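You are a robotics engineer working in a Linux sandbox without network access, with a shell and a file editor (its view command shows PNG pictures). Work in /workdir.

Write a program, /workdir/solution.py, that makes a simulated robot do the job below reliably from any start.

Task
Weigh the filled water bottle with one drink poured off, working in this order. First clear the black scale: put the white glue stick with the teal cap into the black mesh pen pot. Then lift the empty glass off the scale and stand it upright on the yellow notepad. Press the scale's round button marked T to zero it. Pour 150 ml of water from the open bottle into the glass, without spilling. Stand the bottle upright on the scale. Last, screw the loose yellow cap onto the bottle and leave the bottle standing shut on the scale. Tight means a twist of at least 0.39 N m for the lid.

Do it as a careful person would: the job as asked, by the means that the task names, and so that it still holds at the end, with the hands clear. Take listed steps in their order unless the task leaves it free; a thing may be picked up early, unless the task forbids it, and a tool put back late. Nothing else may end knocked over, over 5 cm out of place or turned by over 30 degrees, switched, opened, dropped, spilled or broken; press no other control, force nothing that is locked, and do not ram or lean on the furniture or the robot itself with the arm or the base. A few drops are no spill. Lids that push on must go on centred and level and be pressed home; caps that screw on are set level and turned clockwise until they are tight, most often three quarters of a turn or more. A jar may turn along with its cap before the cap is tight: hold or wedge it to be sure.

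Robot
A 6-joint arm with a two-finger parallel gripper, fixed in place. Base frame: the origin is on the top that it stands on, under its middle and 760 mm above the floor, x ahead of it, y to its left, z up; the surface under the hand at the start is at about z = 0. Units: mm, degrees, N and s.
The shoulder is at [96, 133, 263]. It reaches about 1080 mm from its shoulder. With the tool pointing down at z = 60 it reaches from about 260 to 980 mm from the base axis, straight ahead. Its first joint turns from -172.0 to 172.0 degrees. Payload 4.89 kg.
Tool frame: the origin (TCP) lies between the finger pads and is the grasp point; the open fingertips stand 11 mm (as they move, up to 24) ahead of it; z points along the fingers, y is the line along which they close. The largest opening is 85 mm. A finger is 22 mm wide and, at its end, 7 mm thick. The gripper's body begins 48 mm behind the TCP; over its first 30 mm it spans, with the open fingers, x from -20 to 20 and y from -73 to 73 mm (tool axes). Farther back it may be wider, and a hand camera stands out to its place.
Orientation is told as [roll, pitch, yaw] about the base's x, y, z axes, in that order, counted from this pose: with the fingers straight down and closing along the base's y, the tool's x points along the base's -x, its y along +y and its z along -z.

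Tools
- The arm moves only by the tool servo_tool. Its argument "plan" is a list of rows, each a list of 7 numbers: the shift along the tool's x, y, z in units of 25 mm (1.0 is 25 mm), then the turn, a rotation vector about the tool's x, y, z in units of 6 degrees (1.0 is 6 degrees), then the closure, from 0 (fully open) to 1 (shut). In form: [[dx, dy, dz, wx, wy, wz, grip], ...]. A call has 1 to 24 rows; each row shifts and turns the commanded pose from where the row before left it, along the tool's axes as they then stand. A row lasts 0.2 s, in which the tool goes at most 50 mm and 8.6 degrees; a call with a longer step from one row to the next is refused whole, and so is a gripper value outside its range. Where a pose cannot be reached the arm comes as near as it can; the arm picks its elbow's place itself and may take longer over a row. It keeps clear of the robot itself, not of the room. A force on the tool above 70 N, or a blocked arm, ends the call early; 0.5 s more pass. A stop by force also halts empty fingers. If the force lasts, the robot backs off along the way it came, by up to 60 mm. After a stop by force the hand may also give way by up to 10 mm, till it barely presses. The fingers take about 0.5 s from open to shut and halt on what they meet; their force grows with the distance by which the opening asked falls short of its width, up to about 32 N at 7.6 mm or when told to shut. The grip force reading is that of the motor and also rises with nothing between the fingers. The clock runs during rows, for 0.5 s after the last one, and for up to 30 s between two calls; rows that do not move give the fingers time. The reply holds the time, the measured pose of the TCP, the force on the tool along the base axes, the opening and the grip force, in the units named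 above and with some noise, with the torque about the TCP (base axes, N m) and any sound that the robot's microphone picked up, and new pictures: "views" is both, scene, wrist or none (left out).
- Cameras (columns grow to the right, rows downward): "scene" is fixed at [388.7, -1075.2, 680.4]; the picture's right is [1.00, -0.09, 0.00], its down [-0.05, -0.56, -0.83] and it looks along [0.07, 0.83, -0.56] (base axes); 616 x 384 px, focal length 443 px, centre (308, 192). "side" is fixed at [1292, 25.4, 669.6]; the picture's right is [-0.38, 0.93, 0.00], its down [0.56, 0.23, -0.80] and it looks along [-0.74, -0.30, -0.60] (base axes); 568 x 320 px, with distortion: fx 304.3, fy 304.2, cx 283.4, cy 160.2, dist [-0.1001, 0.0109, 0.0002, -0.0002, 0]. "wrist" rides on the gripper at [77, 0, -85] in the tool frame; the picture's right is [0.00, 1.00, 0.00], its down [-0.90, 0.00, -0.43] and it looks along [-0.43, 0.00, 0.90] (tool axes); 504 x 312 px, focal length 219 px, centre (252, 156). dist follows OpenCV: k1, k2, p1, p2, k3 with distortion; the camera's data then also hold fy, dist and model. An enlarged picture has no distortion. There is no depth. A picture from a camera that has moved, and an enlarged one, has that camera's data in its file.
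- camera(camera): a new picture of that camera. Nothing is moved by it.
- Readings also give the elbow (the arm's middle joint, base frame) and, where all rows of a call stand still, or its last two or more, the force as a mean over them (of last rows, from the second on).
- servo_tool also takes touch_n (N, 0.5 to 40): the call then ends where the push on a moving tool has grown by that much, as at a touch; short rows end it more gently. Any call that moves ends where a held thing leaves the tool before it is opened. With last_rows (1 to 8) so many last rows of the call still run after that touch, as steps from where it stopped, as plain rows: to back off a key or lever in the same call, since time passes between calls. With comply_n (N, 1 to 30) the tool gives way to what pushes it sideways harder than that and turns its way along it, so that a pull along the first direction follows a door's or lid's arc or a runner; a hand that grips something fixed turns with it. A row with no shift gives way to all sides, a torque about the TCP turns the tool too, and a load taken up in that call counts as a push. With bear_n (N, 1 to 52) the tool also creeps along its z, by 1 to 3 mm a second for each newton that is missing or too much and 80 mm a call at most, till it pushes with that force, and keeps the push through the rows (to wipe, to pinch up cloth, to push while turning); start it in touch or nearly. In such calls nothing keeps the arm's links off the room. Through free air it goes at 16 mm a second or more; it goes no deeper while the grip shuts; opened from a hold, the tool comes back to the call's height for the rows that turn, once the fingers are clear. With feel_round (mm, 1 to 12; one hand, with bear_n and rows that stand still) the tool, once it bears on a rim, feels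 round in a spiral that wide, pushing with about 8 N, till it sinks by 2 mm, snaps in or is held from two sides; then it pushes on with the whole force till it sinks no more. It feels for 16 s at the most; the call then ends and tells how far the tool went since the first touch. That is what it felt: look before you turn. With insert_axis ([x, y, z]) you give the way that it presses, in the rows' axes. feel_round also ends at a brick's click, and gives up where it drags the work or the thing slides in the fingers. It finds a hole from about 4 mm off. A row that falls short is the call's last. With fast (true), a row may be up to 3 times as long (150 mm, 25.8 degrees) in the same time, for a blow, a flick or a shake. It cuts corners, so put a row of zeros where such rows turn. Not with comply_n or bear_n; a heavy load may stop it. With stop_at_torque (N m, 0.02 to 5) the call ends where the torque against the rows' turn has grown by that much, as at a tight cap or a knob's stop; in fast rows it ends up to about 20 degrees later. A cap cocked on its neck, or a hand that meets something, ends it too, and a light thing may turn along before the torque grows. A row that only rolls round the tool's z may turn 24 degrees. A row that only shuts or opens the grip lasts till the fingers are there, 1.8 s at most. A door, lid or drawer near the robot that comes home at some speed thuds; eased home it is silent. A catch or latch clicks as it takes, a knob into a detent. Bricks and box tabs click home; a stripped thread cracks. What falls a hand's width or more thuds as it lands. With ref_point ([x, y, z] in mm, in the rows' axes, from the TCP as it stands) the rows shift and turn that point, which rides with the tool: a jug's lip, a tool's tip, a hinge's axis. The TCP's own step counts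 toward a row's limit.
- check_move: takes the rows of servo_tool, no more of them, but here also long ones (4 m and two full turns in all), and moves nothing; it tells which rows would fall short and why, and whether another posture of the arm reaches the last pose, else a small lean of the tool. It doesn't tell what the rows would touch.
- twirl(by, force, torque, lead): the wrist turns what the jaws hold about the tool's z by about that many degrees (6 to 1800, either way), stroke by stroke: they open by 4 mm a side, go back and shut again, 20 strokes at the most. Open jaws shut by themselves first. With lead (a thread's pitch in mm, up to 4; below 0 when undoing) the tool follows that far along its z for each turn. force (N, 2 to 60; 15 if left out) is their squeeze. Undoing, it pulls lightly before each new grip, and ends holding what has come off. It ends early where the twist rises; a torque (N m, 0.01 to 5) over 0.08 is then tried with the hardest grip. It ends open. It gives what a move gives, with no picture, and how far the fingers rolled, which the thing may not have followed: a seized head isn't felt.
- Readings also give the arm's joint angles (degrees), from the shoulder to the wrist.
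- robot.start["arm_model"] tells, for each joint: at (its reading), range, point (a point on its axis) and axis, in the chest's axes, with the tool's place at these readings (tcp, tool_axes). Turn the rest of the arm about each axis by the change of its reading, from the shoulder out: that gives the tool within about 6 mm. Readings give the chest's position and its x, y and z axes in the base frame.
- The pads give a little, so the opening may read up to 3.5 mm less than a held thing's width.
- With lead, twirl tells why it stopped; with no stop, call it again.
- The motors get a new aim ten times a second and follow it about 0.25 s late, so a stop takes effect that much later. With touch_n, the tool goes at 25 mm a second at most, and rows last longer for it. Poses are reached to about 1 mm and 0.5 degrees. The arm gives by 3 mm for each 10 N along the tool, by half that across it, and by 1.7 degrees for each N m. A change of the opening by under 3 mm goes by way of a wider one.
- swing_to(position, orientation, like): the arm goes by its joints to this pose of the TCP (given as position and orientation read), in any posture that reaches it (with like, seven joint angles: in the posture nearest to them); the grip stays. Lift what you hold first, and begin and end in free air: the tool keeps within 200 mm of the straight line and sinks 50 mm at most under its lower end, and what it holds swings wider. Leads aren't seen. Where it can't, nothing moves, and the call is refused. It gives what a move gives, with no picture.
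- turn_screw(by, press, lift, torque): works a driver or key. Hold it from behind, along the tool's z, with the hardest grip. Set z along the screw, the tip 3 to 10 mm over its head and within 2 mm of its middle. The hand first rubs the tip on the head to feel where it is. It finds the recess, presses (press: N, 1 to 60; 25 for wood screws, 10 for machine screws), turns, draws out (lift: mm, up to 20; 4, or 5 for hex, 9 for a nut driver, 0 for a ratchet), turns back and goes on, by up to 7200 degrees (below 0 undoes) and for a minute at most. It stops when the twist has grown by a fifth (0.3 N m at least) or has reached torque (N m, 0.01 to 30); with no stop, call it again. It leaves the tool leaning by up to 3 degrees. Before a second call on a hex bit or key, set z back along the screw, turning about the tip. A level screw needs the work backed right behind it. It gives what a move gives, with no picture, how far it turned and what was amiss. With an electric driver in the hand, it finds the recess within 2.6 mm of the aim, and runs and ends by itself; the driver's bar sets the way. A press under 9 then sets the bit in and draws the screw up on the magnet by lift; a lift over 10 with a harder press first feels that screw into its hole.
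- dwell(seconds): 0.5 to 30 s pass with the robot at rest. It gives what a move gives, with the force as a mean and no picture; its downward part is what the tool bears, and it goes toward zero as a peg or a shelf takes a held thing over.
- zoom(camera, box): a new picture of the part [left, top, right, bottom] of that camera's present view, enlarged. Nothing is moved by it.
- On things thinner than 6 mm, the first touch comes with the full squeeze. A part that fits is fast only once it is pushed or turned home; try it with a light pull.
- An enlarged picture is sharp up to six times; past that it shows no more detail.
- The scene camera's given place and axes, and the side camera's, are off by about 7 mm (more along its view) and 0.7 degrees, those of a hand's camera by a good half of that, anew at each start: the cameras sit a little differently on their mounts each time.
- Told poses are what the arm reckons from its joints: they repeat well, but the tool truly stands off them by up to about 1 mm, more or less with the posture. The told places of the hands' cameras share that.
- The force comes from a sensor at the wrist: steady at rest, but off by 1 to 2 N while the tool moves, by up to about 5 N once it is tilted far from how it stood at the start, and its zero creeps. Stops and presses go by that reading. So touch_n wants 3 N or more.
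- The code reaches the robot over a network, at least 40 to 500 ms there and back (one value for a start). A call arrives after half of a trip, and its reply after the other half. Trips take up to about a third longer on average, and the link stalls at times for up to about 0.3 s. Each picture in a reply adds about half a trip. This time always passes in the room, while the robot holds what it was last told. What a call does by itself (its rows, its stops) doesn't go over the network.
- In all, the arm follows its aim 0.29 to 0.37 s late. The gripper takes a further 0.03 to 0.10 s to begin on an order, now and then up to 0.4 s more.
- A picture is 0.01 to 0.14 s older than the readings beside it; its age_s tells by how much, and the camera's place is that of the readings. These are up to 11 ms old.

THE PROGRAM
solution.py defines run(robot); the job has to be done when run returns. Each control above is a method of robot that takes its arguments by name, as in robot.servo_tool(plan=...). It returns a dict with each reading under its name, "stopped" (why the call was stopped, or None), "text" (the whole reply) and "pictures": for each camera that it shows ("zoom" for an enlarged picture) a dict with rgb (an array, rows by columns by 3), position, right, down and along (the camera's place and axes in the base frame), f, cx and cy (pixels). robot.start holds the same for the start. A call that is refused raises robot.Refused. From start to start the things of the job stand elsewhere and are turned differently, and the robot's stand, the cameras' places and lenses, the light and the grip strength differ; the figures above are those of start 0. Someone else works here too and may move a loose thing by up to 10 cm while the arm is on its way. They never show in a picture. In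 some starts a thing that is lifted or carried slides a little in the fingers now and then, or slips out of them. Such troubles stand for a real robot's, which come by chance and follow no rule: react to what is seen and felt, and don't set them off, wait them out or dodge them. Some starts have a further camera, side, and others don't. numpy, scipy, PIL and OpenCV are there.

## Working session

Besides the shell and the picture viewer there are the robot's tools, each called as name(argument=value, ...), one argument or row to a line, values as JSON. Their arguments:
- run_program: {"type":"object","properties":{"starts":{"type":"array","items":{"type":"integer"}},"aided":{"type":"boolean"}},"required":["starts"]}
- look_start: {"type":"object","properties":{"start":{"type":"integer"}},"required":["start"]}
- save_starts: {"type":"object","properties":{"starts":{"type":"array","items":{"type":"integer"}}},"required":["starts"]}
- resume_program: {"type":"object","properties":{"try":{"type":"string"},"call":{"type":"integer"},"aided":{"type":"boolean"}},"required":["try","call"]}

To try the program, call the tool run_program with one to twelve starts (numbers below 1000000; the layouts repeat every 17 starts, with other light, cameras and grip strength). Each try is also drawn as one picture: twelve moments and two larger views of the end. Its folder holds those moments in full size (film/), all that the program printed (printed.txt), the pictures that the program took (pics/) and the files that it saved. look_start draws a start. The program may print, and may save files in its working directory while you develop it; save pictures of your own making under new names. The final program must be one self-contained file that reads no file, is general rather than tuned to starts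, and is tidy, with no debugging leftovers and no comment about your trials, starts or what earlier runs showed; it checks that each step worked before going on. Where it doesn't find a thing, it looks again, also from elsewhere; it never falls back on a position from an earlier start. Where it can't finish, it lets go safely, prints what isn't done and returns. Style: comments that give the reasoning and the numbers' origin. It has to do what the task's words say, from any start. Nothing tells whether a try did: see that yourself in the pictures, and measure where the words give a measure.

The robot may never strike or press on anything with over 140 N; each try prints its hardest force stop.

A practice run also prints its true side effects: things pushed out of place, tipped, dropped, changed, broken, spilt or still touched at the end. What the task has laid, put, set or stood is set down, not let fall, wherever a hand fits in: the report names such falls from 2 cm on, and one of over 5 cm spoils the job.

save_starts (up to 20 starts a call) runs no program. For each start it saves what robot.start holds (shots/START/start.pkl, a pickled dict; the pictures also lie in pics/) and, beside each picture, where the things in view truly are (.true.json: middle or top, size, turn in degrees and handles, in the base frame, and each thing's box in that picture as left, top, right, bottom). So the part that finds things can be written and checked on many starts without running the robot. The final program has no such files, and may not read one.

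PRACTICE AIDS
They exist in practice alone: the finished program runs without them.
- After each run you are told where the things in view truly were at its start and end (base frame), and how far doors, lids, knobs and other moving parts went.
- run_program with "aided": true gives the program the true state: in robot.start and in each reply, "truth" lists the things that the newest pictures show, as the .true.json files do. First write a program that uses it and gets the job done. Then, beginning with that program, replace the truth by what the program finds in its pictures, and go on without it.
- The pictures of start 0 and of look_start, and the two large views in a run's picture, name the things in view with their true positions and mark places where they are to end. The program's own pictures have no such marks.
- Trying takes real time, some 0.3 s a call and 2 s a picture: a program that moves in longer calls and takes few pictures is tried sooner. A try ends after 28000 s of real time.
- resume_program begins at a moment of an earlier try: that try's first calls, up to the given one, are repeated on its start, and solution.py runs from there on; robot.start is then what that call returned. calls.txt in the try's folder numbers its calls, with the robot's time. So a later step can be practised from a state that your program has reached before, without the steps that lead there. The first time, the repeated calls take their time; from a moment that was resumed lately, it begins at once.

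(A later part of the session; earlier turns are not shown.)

```bash
cd /workdir/dev; cat src/27_paths.py src/28_ways.py src/30_arm.py
```

```text
# --------------------------------------------------------------------------
# Planning
# --------------------------------------------------------------------------

AMPLE = 35.0  # a gap in mm beyond which more room is worth nothing
TIGHT = 3.0   # the least gap that is driven at all; the balls are already generous

# How a thing is held: the tool's lean and roll, the wrist's posture, the distance from the
# thing's top down to the grasp, and a price in mm of clearance for awkward holds.
Hold = namedtuple("Hold", "lean camera_on_top flipped depth price")
# One stop of the hand: it looks from the first pose of the path `inward`, works at its last
# pose and leaves by `outward`. `key` tells the same visit again once the target is seen better.
Visit = namedtuple("Visit", "inward outward key")
# A kind of stop at the thing `target`. ways(room, hold, axes) lists its visits for a tool
# orientation; `opening` is the widest that the fingers are there.
Stage = namedtuple("Stage", "target ways opening")
# A thing to be carried: its holds, load(hold) giving balls round it, the width at which the
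# fingers meet it, and its stages, of which the first takes it up.
Errand = namedtuple("Errand", "name holds load width stages")


def joint_path(start, end):
    frames = arm_frames(np.linspace(start, end, int(np.abs(end - start).max() / 2) + 2))
    return frames["tcp"], frames["axes"]


def level_path(start, end, long_way):
    """Path that turns the tool about the vertical only, the wrist circling the robot's column."""
    ends = np.array([p - HAND * axes[:, 2] - SHOULDER for p, axes in (start, end)])
    swing = wrap(bearing(ends[1]) - bearing(ends[0]))
    spin = wrap(bearing((end[1] @ start[1].T)[:, 0]) - swing)
    spin += swing - (math.copysign(360, spin) if long_way else 0)
    share = np.linspace(0, 1, int(max(np.linalg.norm(ends[1] - ends[0]) / 12, abs(spin) / 2)) + 2)
    radius = np.interp(share, [0, 1], np.hypot(ends[:, 0], ends[:, 1]))
    angle = np.radians(bearing(ends[0]) + swing * share)
    centre = np.stack([radius * np.cos(angle), radius * np.sin(angle),
                       np.interp(share, [0, 1], ends[:, 2])], axis=1)
    axes = Rotation.from_rotvec(np.outer(share * spin, UP), degrees=True).as_matrix() @ start[1]
    return centre + SHOULDER + HAND * axes[:, :, 2], axes


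def best_route(room, start, end, flipped, opening, load=(), ignore=()):
    """The best of a few up, across and down routes: (clearance, path).

    A load goes as low as it can and the tool keeps its lean, so that the load stays upright.
    An empty hand prefers to pass above the height of the bottle.
    """
    best, best_merit = (-math.inf, None), -math.inf
    for height in (0, 150, 200, 260, 320, 380, 440, 520) if len(load) else (290, 380, 460, 540, 0):
        a, b = [(at_height(p, max(p[2], height)), axes) for p, axes in (start, end)]
        if len(load):
            crossings = [level_path(a, b, long_way) for long_way in (False, True)]
        else:
            joints = [solve_joints(pose, flipped) for pose in (a, b)]
            if joints[0] is None or joints[1] is None:
                continue
            crossings = [joint_path(joints[0][0], joints[1][0])]
        for crossing in crossings:
            path = chain(straight(start, a), crossing, straight(b, end))
            gaps = np.minimum(room.clearance(path, flipped, opening, load, ignore), AMPLE)
            # All routes share their ends, which may be the tightest places; so the mean counts too.
            merit = gaps.min() + gaps.mean()
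            if merit > best_merit + 3:  # a later route has to be worth it
                best, best_merit = (gaps.min(), path), merit
        if best[0] >= AMPLE:
            break
    return best


def visit_clearance(room, errand, stage, hold, visit):
    """The stage's own target and the carried thing are no obstacles: the visit is made for them."""
    ignore = (errand.name, stage.target)
    load = () if stage.target == errand.name else errand.load(hold)
    gap = room.clearance(visit.inward, hold.flipped, stage.opening, load, ignore).min()
    if gap < TIGHT:
        return gap
    return min(gap, room.clearance(visit.outward, hold.flipped, stage.opening, (), ignore).min())


def ranked_visits(room, errand, stage, hold):
    """The best ways to make one stop, from all round: [(score, visit)], best first."""
    found = []
    for azimuth in range(-180, 180, 10):
        for visit in stage.ways(room, hold, azimuth):
            joints = solve_joints(pose_of(visit.inward, -1), hold.flipped)
            gap = -math.inf if joints is None else visit_clearance(room, errand, stage, hold, visit)
            if gap > TIGHT:
                # Among clear ways prefer a square wrist, far from its lock and its ends.
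                strain = 3 * abs(math.cos(math.radians(joints[0, 4]))) + abs(joints[0, 5]) / 90
                found.append((min(gap, AMPLE) - strain, visit))
    return sorted(found, key=lambda entry: -entry[0])[:6]


def plan_errand(room, errand, holds, stages, start=None):
    """Choose a hold and a visit for each stage so that the worst gap is as wide as it can be.

    `start` is the pose from which the thing is already being carried. Returns (hold, visits).
    """
    best_score, best = -math.inf, None
    for hold in sorted(holds, key=lambda h: h.price):
        if best_score >= AMPLE - 4 - hold.price:
            break
        options, legs = [], {}
        for stage in stages:
            options.append(ranked_visits(room, errand, stage, hold) if all(options) else [])
        combinations = sorted(itertools.product(*options), key=lambda c: (
            -min(score for score, _ in c), -sum(score for score, _ in c)))
        for combination in combinations[:40]:
            score = min(score for score, _ in combination) - hold.price
            visits = [visit for _, visit in combination]
            for index, visit in enumerate(visits):
                leave = pose_of(visits[index - 1].outward, -1) if index else start
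                if leave is not None and score > best_score:
                    leg = (index, visits[index - 1].key if index else None, visit.key)
                    if leg not in legs:
                        legs[leg] = best_route(room, leave, pose_of(visit.inward, 0), hold.flipped,
                                               errand.width, errand.load(hold), (errand.name,))[0]
                    score = min(score, legs[leg] - hold.price if legs[leg] > TIGHT else -math.inf)
            if score > best_score + 1:
                best_score, best = score, (hold, visits)
    if best is None:
        raise Trouble(f"there is no clear way to the {stages[-1].target}")
    return best


def upright_load(hold, balls):
    """Balls round an upright thing, given as (depth below its top, radius), in tool axes."""
    down = hold_axes(hold, 0).T @ -UP
    return np.array([[*(down * (depth - hold.depth)), radius] for depth, radius in balls])


def hold_axes(hold, azimuth):
    return tool_axes(azimuth, hold.lean, hold.camera_on_top)


def backed_off(pose, by):
    """The pose drawn back along the fingers, which keeps what was between them in view."""
    return shifted(pose, -by * pose[1][:, 2])
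# ---- the glue stick ----

STICK_PAST = 11.5  # the stick is held this far ahead of the TCP, 12 mm behind the fingertips
# A far pot is reached only with a leaning hand. The more it leans, the nearer to its top the
# stick must be held, or the fingers would meet the pot's rim before the stick is down.
STICK_HOLDS = [Hold(lean, on_top, False, depth, lean / 6 + (2 if on_top == (lean < 40) else 0))
               for lean, depth in ((0, 10), (15, 10), (30, 10), (45, 4), (55, 2), (63, 2))
               for on_top in (False, True)]


def stick_load(hold):
    return upright_load(hold, [(depth, 15) for depth in (12, 36, 60, 84)]) + [0, 0, STICK_PAST, 0]


def stick_pose(foot, hold, azimuth):
    axes = hold_axes(hold, azimuth)
    return foot + (STICK_HEIGHT - hold.depth) * UP - STICK_PAST * axes[:, 2], axes


def take_stick(room, hold, azimuth):
    grasp = stick_pose(room.feet["stick"], hold, azimuth)
    look = backed_off(grasp, 80 / math.cos(math.radians(hold.lean)) ** 0.5)
    yield Visit(straight(look, grasp), straight(grasp, shifted(grasp, 35 * UP)), azimuth)


def put_stick(room, hold, azimuth):
    # With a far pot, 8 mm off its middle towards the robot gains reach and still fits.
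    nearer = 8 * heading(azimuth) if hold.lean > 40 else 0
    down = stick_pose(room.feet["pot"] + POT_FLOOR * UP - nearer, hold, azimuth)
    over = shifted(down, (POT_HEIGHT + 35) * UP)
    # From straight above, a leaning hand would have the pot outside its camera's view.
    look = shifted(over, -130 * math.tan(math.radians(min(hold.lean, 55))) * heading(azimuth))
    yield Visit(through(look, over, down), straight(down, shifted(down, 70 * UP)), azimuth)


STICK = Errand("stick", STICK_HOLDS, stick_load, 2 * STICK_RADIUS,
               [Stage("stick", take_stick, 52.0), Stage("pot", put_stick, 36.0)])

# ---- the glass ----

GLASS_HOLDS = [Hold(lean, False, False, 14.0, lean / 6) for lean in (0, 15, 28, 40)]


def glass_load(hold):
    return upright_load(hold, [(20, 44), (60, 44)])


def take_glass(room, hold, azimuth):
    grasp = (room.feet["glass"] + (GLASS_HEIGHT - hold.depth) * UP, hold_axes(hold, azimuth))
    yield Visit(straight(backed_off(grasp, 85), grasp),
                straight(grasp, shifted(grasp, 30 * UP)), azimuth)


def put_glass(room, hold, azimuth):
    down = (room.feet["pad"] + (PAD_HEIGHT + GLASS_HEIGHT - hold.depth) * UP,
            hold_axes(hold, azimuth))
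    over = shifted(down, 45 * UP)
    look = shifted(over, 30 * UP - 100 * math.tan(math.radians(hold.lean)) * heading(azimuth))
    yield Visit(through(look, over, down), straight(down, backed_off(down, 85)), azimuth)


GLASS = Errand("glass", GLASS_HOLDS, glass_load, 2 * GLASS_RADIUS,
               [Stage("glass", take_glass, 85.0), Stage("pad", put_glass, 85.0)])

# ---- the scale's button ----


def press_button(room, hold, azimuth):
    touch = (room.on_scale(BUTTON, BUTTON_HEIGHT + fingertip(0)), hold_axes(hold, azimuth))
    over = shifted(touch, 90 * UP)
    yield Visit(straight(over, touch), straight(touch, over), azimuth)


TARE = Errand("scale", [Hold(0, False, False, 0, 0)], lambda hold: (), 0.0,
              [Stage("scale", press_button, 0.0)])

# ---- the bottle ----

# Held from the side on its label, a little above its centre of mass. A hand that dips by 10 to
# 20 degrees keeps the wrist over the things on the desk; with more, the palm would touch.
BOTTLE_HOLDS = [Hold(lean, True, flipped, 95.0, price + (0 if flipped else 2))
                for lean, price in ((70, 0), (80, 3)) for flipped in (True, False)]
POUR_TILT = 85.3


def bottle_load(hold):
    return upright_load(hold, [(13, 18), (41, 25), (73, 34), (113, 34), (153, 34), (188, 36)])


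def beside_bottle(foot, hold, azimuth):
    """Paths to the grasp of a standing bottle: the empty hand's, and down with the bottle."""
    grasp = (foot + (BOTTLE_HEIGHT - hold.depth) * UP, hold_axes(hold, azimuth))
    before = shifted(backed_off(grasp, 85), 20 * UP)
    return (through(shifted(before, 110 * UP), before, grasp),
            straight(shifted(grasp, 45 * UP), grasp))


def take_bottle(room, hold, azimuth):
    empty, loaded = beside_bottle(room.feet["bottle"], hold, azimuth)
    yield Visit(empty, backwards(loaded), azimuth)


def put_bottle(room, hold, azimuth):
    empty, loaded = beside_bottle(room.on_scale(PAN, SCALE_HEIGHT), hold, azimuth)
    yield Visit(loaded, backwards(empty), azimuth)


def pour_path(glass, toward, axes, lip, tilts):
    """Poses that tip the bottle towards `toward`, its lip as low over the glass as is safe.

    `lip` is the way from the TCP to the middle of the mouth while the bottle is upright. The
    lip ends 12 mm short of the glass's middle, since the stream leaps forward. The bottle's
    outline stays 14 mm from the rim and 45 mm over the desk, and it starts beside the glass.
    """
    ahead, tilts = heading(toward), np.asarray(tilts, float)
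    sin, cos = np.sin(np.radians(tilts))[:, None], np.cos(np.radians(tilts))[:, None]
    short = 12 + 70 * np.clip(1 - tilts[:, None] / 65, 0, 1) ** 1.5
    height = np.linspace(0, BOTTLE_HEIGHT, 72)
    along, out = height - BOTTLE_HEIGHT, np.interp(height, *BOTTLE_OUTLINE.T) - LIP_RADIUS
    outside = np.maximum(short - along * sin - out * cos - GLASS_RADIUS, 0)
    floor = np.where(outside < 14, glass[2] + GLASS_HEIGHT
                     + np.sqrt(np.maximum(14 ** 2 - outside ** 2, 0)), 45.0)
    edge = at_height(glass, 0) - short * ahead + np.outer((floor - along * cos + out * sin).max(1), UP)
    tipped = Rotation.from_rotvec(np.outer(tilts, np.cross(UP, ahead)), degrees=True).as_matrix()
    return edge - tipped @ (lip + LIP_RADIUS * ahead), tipped @ axes


def tilt_range(start, end):
    return np.linspace(start, end, int(abs(end - start) / 2.5) + 2)


def pour_out(room, hold, azimuth):
    # Tipping to either side puts one finger under the bottle, so it cannot pivot in the grip.
    for side in (-90, 90):
        path = pour_path(room.feet["glass"], azimuth + side, hold_axes(hold, azimuth),
                         hold.depth * UP, tilt_range(0, POUR_TILT + 4))
        beside = pose_of(path, 0)
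        # From `beside` a finger hides the glass.
        look = shifted(beside, 20 * UP - 90 * heading(azimuth) - 35 * heading(azimuth + side))
        yield Visit(chain(straight(look, beside), path), straight(beside, look), (azimuth, side))


BOTTLE = Errand("bottle", BOTTLE_HOLDS, bottle_load, 60.0, [
    Stage("bottle", take_bottle, 85.0), Stage("glass", pour_out, 60.0),
    Stage("scale", put_bottle, 85.0)])

# ---- the cap ----

CAP_GRIP = 25.5  # the TCP's height over the cap's foot: the fingertips end 3 mm above that foot
CAP_SEAT = BOTTLE_HEIGHT - 6.3  # where the cap's foot rests on the thread before it is turned
CAP_ROOM = 320.0  # degrees of wrist 3 kept free; the thread takes about three quarters of a turn


def cap_load(hold):
    return np.array([[0, 0, CAP_GRIP - CAP_HEIGHT / 2, CAP_RADIUS + 1]])


def take_cap(room, hold, azimuth):
    grasp = (room.feet["cap"] + CAP_GRIP * UP, hold_axes(hold, azimuth))
    yield Visit(straight(shifted(grasp, 110 * UP), grasp),
                straight(grasp, shifted(grasp, 40 * UP)), azimuth)


def put_cap(room, hold, azimuth):
    seat = (room.feet["bottle"] + (CAP_SEAT + CAP_GRIP) * UP, hold_axes(hold, azimuth))
    joints = solve_joints(seat, False)
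    if joints is not None and joints[0, 5] + CAP_ROOM < JOINT_HIGH[5]:
        over = shifted(seat, 70 * UP)
        yield Visit(straight(over, seat), straight(seat, over), azimuth)


CAP = Errand("cap", [Hold(0, False, False, 0, 0)], cap_load, 2 * CAP_RADIUS,
             [Stage("cap", take_cap, 52.0), Stage("bottle", put_cap, 52.0)])


# --------------------------------------------------------------------------
# Moving the arm
# --------------------------------------------------------------------------

class Dropped(Trouble):
    """The thing in the fingers has left them."""


class Arm:
    """The robot's controls in terms of poses and paths in the base frame."""

    def __init__(self, robot):
        self.robot = robot
        self.reading = robot.start
        self.grip = max(0.0, 1 - self.width / 85.0)  # the closure last asked for
        self.holding = False

    @property
    def pose(self):
        spin = Rotation.from_euler("xyz", self.reading["orientation"], degrees=True)
        return np.array(self.reading["position"], float), spin.as_matrix() @ FINGERS_DOWN

    @property
    def joints(self):
        return np.delete(self.reading["joint angles"], 2)  # the third entry is a dummy

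    @property
    def flipped(self):
        return self.joints[4] < 0

    @property
    def width(self):
        return self.reading["width"]

    def call(self, control, **arguments):
        try:
            self.reading = {**self.reading, **getattr(self.robot, control)(**arguments)}
        except self.robot.Refused as reason:
            raise Trouble(f"the robot refused {control}: {reason}") from None
        stopped = self.reading["stopped"]
        if self.holding and (self.width < 8 or "held thing left" in (stopped or "")):
            self.holding = False
            raise Dropped("what was held has left the fingers")
        return stopped

    def rows(self, poses):
        """servo_tool rows that lead from the present pose through the given ones."""
        plan, (position, axes) = [], self.pose
        for next_position, next_axes in zip(*poses):
            spin = Rotation.from_matrix(axes.T @ next_axes).as_rotvec(degrees=True)
            plan.append([*(axes.T @ (next_position - position) / 25), *(spin / 6), self.grip])
            position, axes = next_position, next_axes
        return np.array(plan).tolist()

    def follow(self, path, speed=200.0, spin=36.0, **options):
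        """Run along a path at up to `speed` mm/s and `spin` degrees/s; returns why it stopped.

        Each call eases in and out, so that carried things do not swing or slosh.
        """
        positions, axes = path
        turns = Rotation.from_matrix(axes[:-1].transpose(0, 2, 1) @ axes[1:]).as_rotvec()
        cost = np.maximum(np.linalg.norm(np.diff(positions, axis=0), axis=1) / speed,
                          np.degrees(np.linalg.norm(turns, axis=1)) / spin) / 0.2 + 1e-6
        rows_needed = np.concatenate([[0], np.cumsum(cost)])
        calls = math.ceil(rows_needed[-1] / 20)
        length = rows_needed[-1] / calls
        count = math.ceil(length) + 3
        pace = np.minimum(np.minimum(np.arange(count), np.arange(count)[::-1]) + 1, 4)
        for part in range(calls):
            marks = (part + np.cumsum(pace) / pace.sum()) * length
            where = np.interp(marks, rows_needed, np.arange(len(positions)))
            index = np.minimum(where.astype(int), len(turns) - 1)
            share = (where - index)[:, None]
            stopped = self.call("servo_tool", plan=self.rows((
                positions[index] + share * (positions[index + 1] - positions[index]),
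                axes[index] @ Rotation.from_rotvec(share * turns[index]).as_matrix())), **options)
            if stopped:
                return stopped
        return None

    def move(self, pose, **options):
        return self.follow(straight(self.pose, pose), **options)

    def set_opening(self, opening):
        self.grip = float(np.clip(1 - opening / 85.5, 0, 1))
        self.call("servo_tool", plan=[[0, 0, 0, 0, 0, 0, self.grip]])
        return self.width

    def force(self, seconds=0.5):
        self.call("dwell", seconds=seconds)
        return np.array(self.reading["mean force"])

    def nudge(self, shift=(0, 0, 0), roll=0.0, rest=0):
        """Shift and roll the commanded pose, which under load is not the measured one."""
        row = [*(self.pose[1].T @ shift / 50), 0, 0, roll / 12, self.grip]
        return self.call("servo_tool", plan=[row] * 2 + [[0] * 6 + [self.grip]] * rest)

    def swing(self, pose, joints):
        angles = Rotation.from_matrix(pose[1] @ FINGERS_DOWN).as_euler("xyz", degrees=True)
        return self.call("swing_to", position=pose[0].tolist(), orientation=angles.tolist(),
                         like=np.insert(joints, 2, 0.0).tolist())
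```

```bash
cd /workdir/dev; cat src/40_views.py src/42_shapes.py src/44_stereo.py; cat hooks.py
```

```text
# --------------------------------------------------------------------------
# Pictures. All come from the wrist camera, which can be brought close to things.
# --------------------------------------------------------------------------

def log_colours(rgb):
    """Lightness, yellowness and greenness as logarithms, so that shade shifts only the first.

    Greenness is counted from the line between wood and grey, along which glare moves a colour.
    """
    red, green, blue = np.log(rgb + 8).transpose(2, 0, 1)
    yellow = (red + green) / 2 - blue
    return np.dstack([(red + green + blue) / 3, yellow, green - red + 0.36 * yellow])


# Colours as boxes (lowest, highest) of log_colours, counted from the desk's wood, which takes out
# the light's strength and cast. Plain grey then lies at a yellowness of -0.7.
COLOURS = {"black": ((-9, -9, -9), (-0.5, -0.35, 0.15)),
           "teal": ((-9, -9, 0.25), (9, -0.75, 9)),
           "pale yellow": ((-0.15, -0.5, 0.06), (9, -0.05, 0.26)),
           "yellow": ((-9, 0.0, 0.08), (9, 9, 9))}
COLOUR_SOFTNESS = np.array([0.3, 0.2, 0.06])
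FAINT_EDGE = 0.025  # an edge's strength that the cameras' grain and the wood's figure also reach


def blurred(image, pixels):
    return cv2.GaussianBlur(image, (0, 0), pixels)


def sample(image, places):
    """The image's values at an array (rows, columns, 2) of pixel places; zero outside it."""
    return cv2.remap(image, places.astype(np.float32), None, cv2.INTER_LINEAR)


def finger_parts(opening):
    """Corners (tool axes) of the blocks that enclose each finger's pad and the links behind it."""
    tip, half = fingertip(opening), opening / 2
    pad = list(itertools.product((-12, 12), (half - 1, half + 13), (tip + 1, tip - 38)))
    links = [(x, y, z) for x in (-20, 20) for y, z in
             ((half - 3, tip - 40), (half + 18, tip - 36), (half / 2 + 56, tip - 60), (0, -62))]
    return [np.multiply(part, (1, side, 1)) for part in (pad, links) for side in (-1, 1)]


class View:
    """A picture with the pose of the tool that took it, prepared for matching shapes."""

    def __init__(self, picture, tool):
        self.rgb, self.tool = np.asarray(picture["rgb"], np.float32), tool
        self.f, self.middle = picture["f"], np.array([picture["cx"], picture["cy"]]) - 0.5
        self.colours = log_colours(blurred(self.rgb, 0.7))
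        self.free = np.ones(self.rgb.shape[:2], np.float32)  # 0 where hand or load hide the room
        self.position = self.axes = self.wood = None
        self.maps = {}

    def mount(self, pose):
        """Place the camera, given its pose in the tool frame."""
        self.position, self.axes = self.tool[0] + self.tool[1] @ pose[0], self.tool[1] @ pose[1]

    def hide(self, parts):
        """Blank what lies behind blocks that ride on the tool, each given by its corners."""
        for part in parts:
            corners = self.project(self.tool[0] + part @ self.tool[1].T).astype(np.int32)
            cv2.fillConvexPoly(self.free, cv2.convexHull(corners), 0.0)

    def project(self, points):
        """Pixel places of points; those behind the camera land far outside the picture."""
        local = (points - self.position) @ self.axes
        depth = local[..., 2:]
        places = self.middle + self.f * local[..., :2] / np.maximum(depth, 5)
        return np.where(depth > 5, places, -9000)

    def edges(self, blur):
        """Per pixel the edge's direction as a doubled angle, of length near 1 where it is clear.

        Doubling makes dark-to-light edges, light-to-dark edges and thin lines all count alike.
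        The strength levels off, so that a faint rim weighs nearly as much as a bright glint.
        """
        if blur not in self.maps:
            smooth = blurred(self.colours * np.float32([1, 0.8, 1.2]), 0.6 * blur)
            down, right = np.gradient(smooth * blur, axis=(0, 1))
            cos, sin, energy = [blurred(part.sum(axis=2), 0.7 * blur) for part in (
                right ** 2 - down ** 2, 2 * right * down, right ** 2 + down ** 2)]
            scale = self.free / (0.5 * energy + blurred(energy, 2.5 * blur) + FAINT_EDGE ** 2)
            self.maps[blur] = np.dstack([cos * scale, sin * scale, self.free])
        return self.maps[blur]

    def likeness(self, colour):
        """Per pixel, from 0 to 1, how well it fits one of COLOURS."""
        if colour not in self.maps:
            low, high = COLOURS[colour]
            inside = np.minimum(self.colours - self.wood - low, high - (self.colours - self.wood))
            fits = np.clip(0.5 + inside / COLOUR_SOFTNESS, 0, 1).min(axis=2)
            self.maps[colour] = np.dstack([fits * self.free, self.free]).astype(np.float32)
        return self.maps[colour]


# --------------------------------------------------------------------------
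# Finding things by laying their known shapes over the pictures
# --------------------------------------------------------------------------

# A mark is a point on a thing, in polar form about its upright axis:
# (height, radius, angle, swing, flare, its edge's direction outward, round and up, weight).
# On a round thing angles count from the camera's side, and `swing` adds that share of the angle
# at which the outline lies. This angle depends on `flare`, the wall's widening per mm of height.

def ring(height, radius, weight=1.0, count=20):
    return [(height, radius, 2 * math.pi * i / count, 0, 0, 0, 1, 0, weight / count)
            for i in range(count)]


def near_arc(height, radius, weight=1.0, count=10):
    return [(height, radius, 0, swing, 0, 0, 1, 0, weight / count)
            for swing in np.linspace(-0.9, 0.9, count)]


def walls(low, high, weight=1.0, count=6):
    """Both outlines between two (height, radius) levels."""
    flare = (high[1] - low[1]) / (high[0] - low[0])
    return [(height, radius, 0, swing, flare, flare, 0, 1, weight / 2 / count)
            for height, radius in np.linspace(low, high, count) for swing in (-1, 1)]


def line(start, end, weight=1.0, count=8):
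    dx, dy, dz = np.subtract(end, start) / math.dist(start, end)
    return [(z, math.hypot(x, y), a, 0, 0, dx * math.cos(a) + dy * math.sin(a),
             dy * math.cos(a) - dx * math.sin(a), dz, weight / count)
            for x, y, z in np.linspace(start, end, count) for a in [math.atan2(y, x)]]


def frame(middle, size, height, corner, weight=1.0, count=8):
    """The sides of a level rectangle, less `corner` mm at each end."""
    (x, y), (a, b), marks = middle, np.divide(size, 2), []
    for s in (-1, 1):
        marks += line((x - a + corner, y + s * b, height), (x + a - corner, y + s * b, height),
                      weight / 4, count)
        marks += line((x + s * a, y - b + corner, height), (x + s * a, y + b - corner, height),
                      weight / 4, count)
    return marks


def spots(points, weight=1.0):
    """Marks for a colour; with a negative weight, the colour should be absent there."""
    return [(z, math.hypot(x, y), math.atan2(y, x), 0, 0, 0, 0, 0, weight / len(points))
            for x, y, z in points]


def circle(height, radius, angles=range(0, 360, 45)):
    return [radius * heading(angle) + height * UP for angle in angles]


def grid(xs, ys, height):
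    return [(x, y, height) for x in xs for y in ys]


class Shape:
    """The edges and coloured spots by which a thing is known.

    `grain` is the size in mm of the finest detail that matters: pictures are blurred to it.
    `enough` is the least fit that is believed, about two thirds of a clear sighting's.
    `focus` is the (height, half width) to be enlarged. A shape that is not round has `turns`,
    the bearings worth trying.
    """

    def __init__(self, edges, colours=None, grain=1.0, enough=0.0, focus=None, turns=None):
        self.edges = np.array(edges, float)
        self.colours = {name: np.array(marks, float) for name, marks in (colours or {}).items()}
        self.grain, self.enough, self.focus, self.turns = grain, enough, focus, turns

    def place(self, marks, view, feet, axes):
        """Points and directions of the marks for an array of poses, and their weights."""
        height, radius, angle, swing, flare, outward, around, up, weight = marks.T
        angle, weight = np.tile(angle, (len(feet), 1)), np.tile(weight, (len(feet), 1))
        if self.turns is None:
            x, y, z = np.einsum("ni,nij->jn", view.position - feet, axes)[:, :, None]
            share = (radius + flare * (z - height)) / (np.hypot(x, y) + 1e-6)
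            outline = np.arccos(np.clip(share, -1, 1))
            angle += np.arctan2(y, x) + swing * outline
            weight *= np.where(swing == 0, 1, np.minimum(outline, 1))  # from above no wall shows
        cos, sin, into_base = np.cos(angle), np.sin(angle), axes.transpose(0, 2, 1)
        points = np.dstack([radius * cos, radius * sin, height + 0 * cos])
        ways = np.dstack([outward * cos - around * sin, outward * sin + around * cos, up + 0 * cos])
        return feet[:, None] + points @ into_base, ways @ into_base, weight

    def edge_fit(self, views, feet, axes, grain):
        """For each pose, near 1 if the pictures have edges all along the shape's, 0 by chance."""
        total, seen = 0, 0.25 * self.edges[:, -1].sum()  # little in view is little evidence
        for view in views:
            points, ways, weight = self.place(self.edges, view, feet, axes)
            places = view.project(points)
            du, dv = np.moveaxis(view.project(points + 0.1 * ways) - places, -1, 0)
            pixels = grain * view.f / np.linalg.norm(np.nan_to_num(points[0, 0]) - view.position)
            found = sample(view.edges(min(max(round(pixels), 1), 5)), places)
            along = found[..., 0] * (dv ** 2 - du ** 2) - found[..., 1] * 2 * du * dv
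            total += (weight * along / (du ** 2 + dv ** 2 + 1e-12)).sum(axis=1)
            seen += (weight * found[..., 2]).sum(axis=1)
        return total / seen

    def colour_fit(self, views, feet, axes):
        """For each pose, up to 1 if the colours are where they belong and nowhere else."""
        total, seen = np.zeros(len(feet)), 0.25
        for view, (colour, marks) in itertools.product(views, self.colours.items()):
            points, _, weight = self.place(marks, view, feet, axes)
            found = sample(view.likeness(colour), view.project(points))
            total += (weight * found[..., 0]).sum(axis=1)
            seen += (np.maximum(weight, 0) * found[..., 1]).sum(axis=1)
        return total / seen

    def best_pose(self, views, poses, ranges, steps):
        """The best Sighting among poses(points), for points of a lattice over `ranges`.

        Colours sift the lattice first, since they are cheap and change slowly. The few best
        places are then climbed, with the pictures blurred less and less.
        """
        def fit(points, grain):
            feet, axes = poses(points)
            return np.nan_to_num(self.edge_fit(views, feet, axes, grain)
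                                 + 0.5 * self.colour_fit(views, feet, axes))

        def in_parts(function, points):
            return np.concatenate([function(points[i:i + 4000])
                                   for i in range(0, len(points), 4000)])

        steps, peaks = np.array(steps, float), []
        points = np.stack(np.meshgrid(*[np.arange(low, high + 1e-3, step or 1) for (low, high), step
                                        in zip(ranges, steps)]), axis=-1).reshape(-1, len(steps))
        if self.colours and len(points) > 2000:
            sifted = in_parts(lambda p: self.colour_fit(views, *poses(p)), points)
            points = points[np.argsort(-sifted)[:2000]]
        fits = in_parts(lambda p: fit(p, steps[0] / 1.5), points)
        for _ in range(4):
            start = points[np.argmax(fits)]
            fits[(np.abs(points - start) <= 3 * steps).all(axis=1)] = -9
            near, _ = climb(lambda p: fit(p, 2 * self.grain), start, steps / 2, 2)
            peaks.append(climb(lambda p: fit(p, self.grain), near, steps / 4, 5))
        point, best = max(peaks, key=lambda peak: peak[1])
        feet, axes = poses(point[None])
        return Sighting(feet[0], axes[0], best / self.enough)


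Sighting = namedtuple("Sighting", "foot axes belief")  # believed from a belief of 1 on


def climb(fit, start, steps, rounds):
    """Maximise fit(array of points) over a shrinking lattice round the best point so far."""
    lattice = np.array(list(itertools.product(*[(0, -s, s) if s else (0,) for s in steps])))
    for size in np.repeat(0.6 ** np.arange(rounds), 2):
        points = start + size * lattice
        fits = fit(points)
        start = points[np.argmax(fits)]
    return start, fits.max()


SHAPES = {
    "scale": Shape(
        frame((0, 0), SCALE_SIZE, SCALE_HEIGHT, 20)
        + frame(DISPLAY, DISPLAY_SIZE, SCALE_HEIGHT, 3, 0.5, 4),
        {"black": spots(grid((-70, 70), (-45, 20, 80), SCALE_HEIGHT))
         + spots(grid((-100, 100), (-70, 70), 0) + grid((-50, 50), (-125, 125), 0), -1)
         + spots(grid((-25, 25), (-94, -78), SCALE_HEIGHT), -0.3)},
        grain=2.0, enough=0.8, focus=(SCALE_HEIGHT, 150), turns=360),
    "pad": Shape(
        frame((0, 0), PAD_SIZE, PAD_HEIGHT, 4),
        {"pale yellow": spots(grid((-43, 43), (-54, 0, 54), PAD_HEIGHT))
         + spots(grid((-63, 63), (-40, 40), 0) + grid((-30, 30), (-75, 75), 0), -1)},
        grain=1.6, enough=0.65, focus=(PAD_HEIGHT, 100), turns=180),
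    "pot": Shape(
        ring(POT_HEIGHT - 2, POT_RADIUS, 1, 24) + ring(POT_FLOOR, POT_RADIUS, 0.6)
        + walls((10, POT_RADIUS), (90, POT_RADIUS), 0.4),
        {"black": spots(circle(POT_FLOOR, 27))},
        grain=1.6, enough=0.65, focus=(55, 80)),
    "bottle": Shape(
        near_arc(COLLAR_HEIGHT - 1.9, COLLAR_RADIUS, 0.5) + near_arc(COLLAR_HEIGHT + 1.9, 15.2, 0.5)
        + ring(BOTTLE_HEIGHT - 0.5, 12.2, 0.5) + walls((12, 31.7), (128, 31.7), 0.8, 8)
        + walls((146, 27.5), (182, 14.6), 0.5),
        {"yellow": spots(circle(COLLAR_HEIGHT, COLLAR_RADIUS, range(-80, 81, 20)))
         + spots([(0, 0, BOTTLE_HEIGHT), (22, 0, 160), (12, 20, 190), (12, -20, 190)], -1)},
        grain=0.8, enough=0.38, focus=(COLLAR_HEIGHT, 45)),
    "glass": Shape(
        ring(GLASS_HEIGHT, 38.5, 1, 32) + near_arc(2, 35.7, 0.3) + walls((6, 36), (80, 39.3), 0.5),
        grain=1.2, enough=0.33, focus=(60, 75)),
    "stick": Shape(
        ring(94.5, STICK_RADIUS, 0.6, 12) + near_arc(STICK_HEIGHT - STICK_CAP, STICK_RADIUS, 0.3, 6)
        + near_arc(0.5, STICK_RADIUS, 0.3, 6) + walls((5, STICK_RADIUS), (90, STICK_RADIUS)),
        {"teal": spots(grid([11], (-4, 4), 66) + grid([11], (-4, 4), 88) + grid([6], (-4, 4), 95))
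         + spots(circle(STICK_HEIGHT, 22, (-100, 100)) + [(12, 0, 15)], -1)},
        grain=0.8, enough=0.62, focus=(55, 65)),
    "cap": Shape(
        ring(11, 15.2) + near_arc(0, CAP_RADIUS, 0.5) + ring(12.5, 10.3, 0.4, 12),
        {"yellow": spots(circle(CAP_HEIGHT, 12) + grid([15], (-5, 5), 6))
         + spots(circle(5, 26), -1)},
        grain=0.5, enough=0.5, focus=(8, 35)),
}

WATER = Shape(ring(0, 35.3, 1, 32), grain=0.6, enough=0.25)  # its surface in the glass

# The pads of the open fingers, in tool axes: both long edges and both ends of the light side
# that faces the camera, and the tip and far edge of the gripping face.
FINGERS = Shape([mark for s in (-1, 1) for mark in
                 line((11, 49.4 * s, 6), (11, 49.7 * s, -24))
                 + line((11, 44.1 * s, 6), (11, 44.2 * s, -24))
                 + line((11, 44.8 * s, -25.8), (11, 48.3 * s, -25.8), 0.7)
                 + line((10.4, 43.5 * s, 9.7), (10.4, 48.5 * s, 9.7), 0.4)
                 + line((6, 42.4 * s, 10.5), (-6, 42.4 * s, 10.5), 0.7)
                 + line((-11, 43.1 * s, 5), (-11, 43.0 * s, -22))],
                grain=0.5, enough=0.45, turns=0)


# --------------------------------------------------------------------------
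# Obstacles, by stereo from pictures taken side by side
# --------------------------------------------------------------------------

def surface_points(view, others):
    """Points on whatever `view` shows, found by sweeping a plane from 170 mm to infinity.

    A pixel counts where all the other views agree with it at one depth and at no other.
    """
    def lens(v):
        return np.array([[v.f, 0, v.middle[0]], [0, v.f, v.middle[1]], [0, 0, 1]])

    def mean(image):
        return blurred(image, 2.2)

    baseline = max(np.linalg.norm(other.position - view.position) for other in others)
    nearness = np.arange(1 / 170, -1e-4, -0.7 / (view.f * baseline))  # 1 / depth, 0.7 px apart
    rays, own = np.linalg.inv(lens(view)), blurred(view.colours[..., 0], 0.6)
    own_mean = mean(own)
    own_spread = mean(own * own) - own_mean ** 2 + 0.008 ** 2  # the last term is the grain's
    match = np.ones((len(nearness), *own.shape), np.float32)
    for other in others:
        image = np.dstack([blurred(other.colours[..., 0], 0.6), other.free])
        spin, shift = other.axes.T @ view.axes, other.axes.T @ (view.position - other.position)
        for layer, near in zip(match, nearness):
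            grey, free = cv2.split(cv2.warpPerspective(
                image, lens(other) @ (spin + np.outer(shift, near * UP)) @ rays, own.shape[::-1],
                flags=cv2.INTER_LINEAR | cv2.WARP_INVERSE_MAP))
            grey_mean = mean(grey)
            alike = (2 * (mean(grey * own) - grey_mean * own_mean)
                     / (own_spread + mean(grey * grey) - grey_mean ** 2))
            np.minimum(layer, np.where(mean(free) > 0.98, alike, 0), out=layer)
    best, top = match.argmax(axis=0), match.max(axis=0)
    for offset in range(-5, 6):
        np.put_along_axis(match, np.clip(best + offset, 0, len(match) - 1)[None], -1, axis=0)
    down, across = np.gradient(own)
    sure = ((top > 0.6) & (top - match.max(axis=0) > 0.15) & (mean(view.free) > 0.98)
            & (mean(across ** 2) > 0.2 * mean(down ** 2))  # an edge along the baseline has no depth
            & (nearness[best] > 1 / 1100))                 # farther than the arm reaches
    layers = np.where(sure, best, -99).astype(np.int16)
    cv2.filterSpeckles(layers, -99, 40, 1)  # chance matches come in specks; real edges are long
    rows, columns = np.nonzero(layers >= 0)
    local = np.c_[columns, rows, np.ones(len(rows))] @ rays.T / nearness[best[rows, columns], None]
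    return view.position + local @ view.axes.T


def clutter_points(rows, room):
    """Points on what stands on the desk besides the job's things, from rows of views."""
    clouds = []
    for left, middle, right in [row[i:i + 3] for row in rows for i in range(len(row) - 2)]:
        points = surface_points(middle, (left, right))
        # The scale's gloss and what stands on it throw false points all round it.
        by_scale = np.linalg.norm(points - room.on_scale((0, 0), 30), axis=1) < 165
        points = points[(points[:, 2] > 35) & ~by_scale & (room.gaps(points, 0, ()) > 35)]
        cells, counts = np.unique(np.round(points / 10), axis=0, return_counts=True)
        clouds.append(10 * cells[counts >= 2])
    # Other false points do not come back in a second sweep.
    kept = np.vstack([cloud[cKDTree(np.vstack(clouds[:i] + clouds[i + 1:])).query(cloud)[0] < 25]
                      for i, cloud in enumerate(clouds)])
    # Tall things were seen from afar and in part only, so they are made 20 mm wider.
    tall = kept[kept[:, 2] > 150]
    return np.vstack([kept] + [tall + 20 * heading(angle) for angle in range(0, 360, 60)])




# ======================= development hooks (not part of the final program) =======================
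import pickle as _pickle, sys as _sys, time as _time, traceback as _tb
_logf = open('log.txt', 'w')
TRUTH, SHOTS, _count, _JOB = {}, [], [0], [None]
_NAMES = dict(stick='glue stick', pot='empty pen pot', glass='tumbler', pad='small notepad', bottle='water bottle', cap='lid', scale='kitchen scale')
def NOTE(*a):
    print('#', *[np.round(x, 1).tolist() if isinstance(x, np.ndarray) else round(x, 2) if isinstance(x, float) else x for x in a], file=_logf, flush=True)
def _truth(r):
    job = _JOB[0]
    for t in r.get('truth') or []:
        old = TRUTH.get(t['name'])
        held = job is not None and job.arm.holding and _NAMES.get(job.errand.name) == t['name']
        if held:
            if r.get('pictures') and 'zoom' not in r['pictures']: NOTE('  held', t['name'], job.arm.pose[1].T @ (np.array(t['centre']) - job.arm.pose[0]), 'tilt', t.get('tilt'))
        elif old and 'centre' in t and (np.abs(np.array(old['centre']) - t['centre']).max() > 2.5 or abs(old.get('tilt', 0) - t.get('tilt', 0)) > 2):
            NOTE('  moved', t['name'], old['centre'], '->', t['centre'], 'tilt', t.get('tilt'), 'yaw', t.get('yaw'))
        TRUTH[t['name']] = t
_SKIP = ('time_s','position','orientation','ft_force','moment','width','grip_force','joint angles','elbow','chest position','chest axes','mean force',"joints allow a turn about the tool's z of", 'hardest press of base, trunk or arm so far', 'stops so far')
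def _log(control, args, r):
    _count[0] += 1
    if control in ('camera', 'zoom'):
        pic = dict(r['pictures'].get('zoom') or r['pictures'][args['camera']]); pic['rgb'] = None
        f, names = _sys._getframe(), []
        while f: names.append(f.f_code.co_name); f = f.f_back
        tag = '.'.join(n for n in names[::-1] if n not in ('<module>', 'run', '_run', 'attempt', 'shoot', 'call', '_log', 'moved', 'w', '<listcomp>', 'main') and (hasattr(Job, n) or hasattr(Eye, n) or n.startswith('dev')))
        _truth(r)
        job = _JOB[0]
        SHOTS.append(dict(call=_count[0], pic=pic, pose=job.arm.pose, exact=True, width=job.arm.width, tag=tag, cam=args['camera'], zoom=control == 'zoom', truth=dict(TRUTH), seen=[t['name'] for t in r.get('truth') or []], mount=job.eye.mount, wood=job.eye.wood, hold=job.hold and tuple(job.hold), holding=job.arm.holding, errand=job.errand and job.errand.name, feet=dict(job.room.feet), turns=dict(job.room.turns)))
        print(_count[0], 'picture', control, tag, file=_logf, flush=True)
        return
    extra = [l[:170] for l in r['text'].split('\n') if l.split(':')[0] not in _SKIP]
    j = lambda v: ','.join('%g' % x for x in v) if v is not None else ''
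    print(_count[0], r.get('time_s'), {'servo_tool': 'sv', 'dwell': 'dw'}.get(control, control), ' '.join('%s=%s' % kv for kv in args.items() if kv[0] not in ('plan', 'position', 'orientation', 'like', 'ref_point', 'insert_axis')), len(args.get('plan', [])) or '', 'p', j(r.get('position')), 'o', j(r.get('orientation')), 'F', j(r.get('mean force', r.get('ft_force'))), 'M', j(r.get('moment')), 'w', r.get('width'), r.get('grip_force'), *(['|'] + extra if extra else []), file=_logf, flush=True)
    _truth(r)
class _Spy:
    def __init__(self, robot): self.robot, self.start, self.Refused = robot, robot.start, robot.Refused
    def __getattr__(self, control):
        def w(**args):
            r = getattr(self.robot, control)(**args)
            _log(control, args, r)
            return r
        return w
def _true_foot(name):
    t = TRUTH.get(_NAMES[name])
    if name == 'scale' and 'kitchen scale pan' in TRUTH: return np.array(TRUTH['kitchen scale pan']['top']) - [0, 18, 18]
    if not t: return None
    foot = at_height(t['centre'], t['foot_top_z'][0])
    return foot - 10.5 * heading(t['yaw'] + 90) if name == 'pad' else foot
def _after(owner, name, report):
    inner = owner[name] if isinstance(owner, dict) else getattr(owner, name)
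    def w(*a, **k):
        out = inner(*a, **k); report(out, *a, **k); return out
    owner.__setitem__(name, w) if isinstance(owner, dict) else setattr(owner, name, w)
def _noted(out, eye, name, seen):
    true = _true_foot(name)
    NOTE('saw', name, seen.foot, 'belief', float(seen.belief), *([] if true is None else ['err', seen.foot - true]))
_after(Eye, 'note', _noted)
_after(Eye, 'find', lambda out, eye, name, views, around=None, reach=0: out.belief < 1 and NOTE('weak', name, len(views), out.foot, float(out.belief)))
_after(Eye, 'bottle_in_hand', lambda out, *a: NOTE('in hand', float(out.depth), float(out.lean)))
_after(Eye, 'teal_in_pot', lambda out, *a: NOTE('teal', out))
_after(Eye, 'level', lambda out, eye, *a: NOTE('mount', eye.mount[0], Rotation.from_matrix(eye.mount[1]).as_euler('xyz', degrees=True)))
_after(Porter, 'feel_down', lambda out, *a, **k: NOTE('touch', float(out)))
_after(globals(), 'plan_errand', lambda out, room, errand, *a: NOTE('plan', errand.name, tuple(out[0])[:4], [v.key for v in out[1]]))
_after(globals(), 'clutter_points', lambda out, *a: (NOTE('clutter', len(out)), np.save('clutter.npy', out)))
def _attempt(self, step, inner=Job.attempt):
    NOTE('STEP', step.__name__, 'cpu', _time.process_time()); return inner(self, step)
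Job.attempt = _attempt
def _trouble(self, *a): Exception.__init__(self, *a); NOTE('TROUBLE', type(self).__name__, *a)
Trouble.__init__ = _trouble
def _init(self, robot, inner=Job.__init__):
    _JOB[0] = None; inner(self, robot); _JOB[0] = self
Job.__init__ = _init
def dev_end(spy):
    spy.dwell(seconds=3)
    ref = spy.camera(camera='scene')['pictures']['scene']
    d = _JOB[0].room.on_scale(DISPLAY, 18) - ref['position']; z = d @ ref['along']
    c = np.array([ref['cx'] + ref['f'] * (d @ ref['right']) / z, ref['cy'] + ref['f'] * (d @ ref['down']) / z])
    spy.zoom(camera='scene', box=[float(v) for v in (c[0] - 40, c[1] - 25, c[0] + 40, c[1] + 25)])
    NOTE('END', {k: (TRUTH[v].get('centre'), TRUTH[v].get('tilt')) for k, v in _NAMES.items() if v in TRUTH})
_run = run
def run(robot):
    spy = _Spy(robot); _truth(robot.start)
    try:
        _run(spy)
        dev_end(spy)
    except Exception:
        NOTE('CRASH', _tb.format_exc()); raise
    finally:
        _pickle.dump(SHOTS, open('shots.pkl', 'wb'))
```

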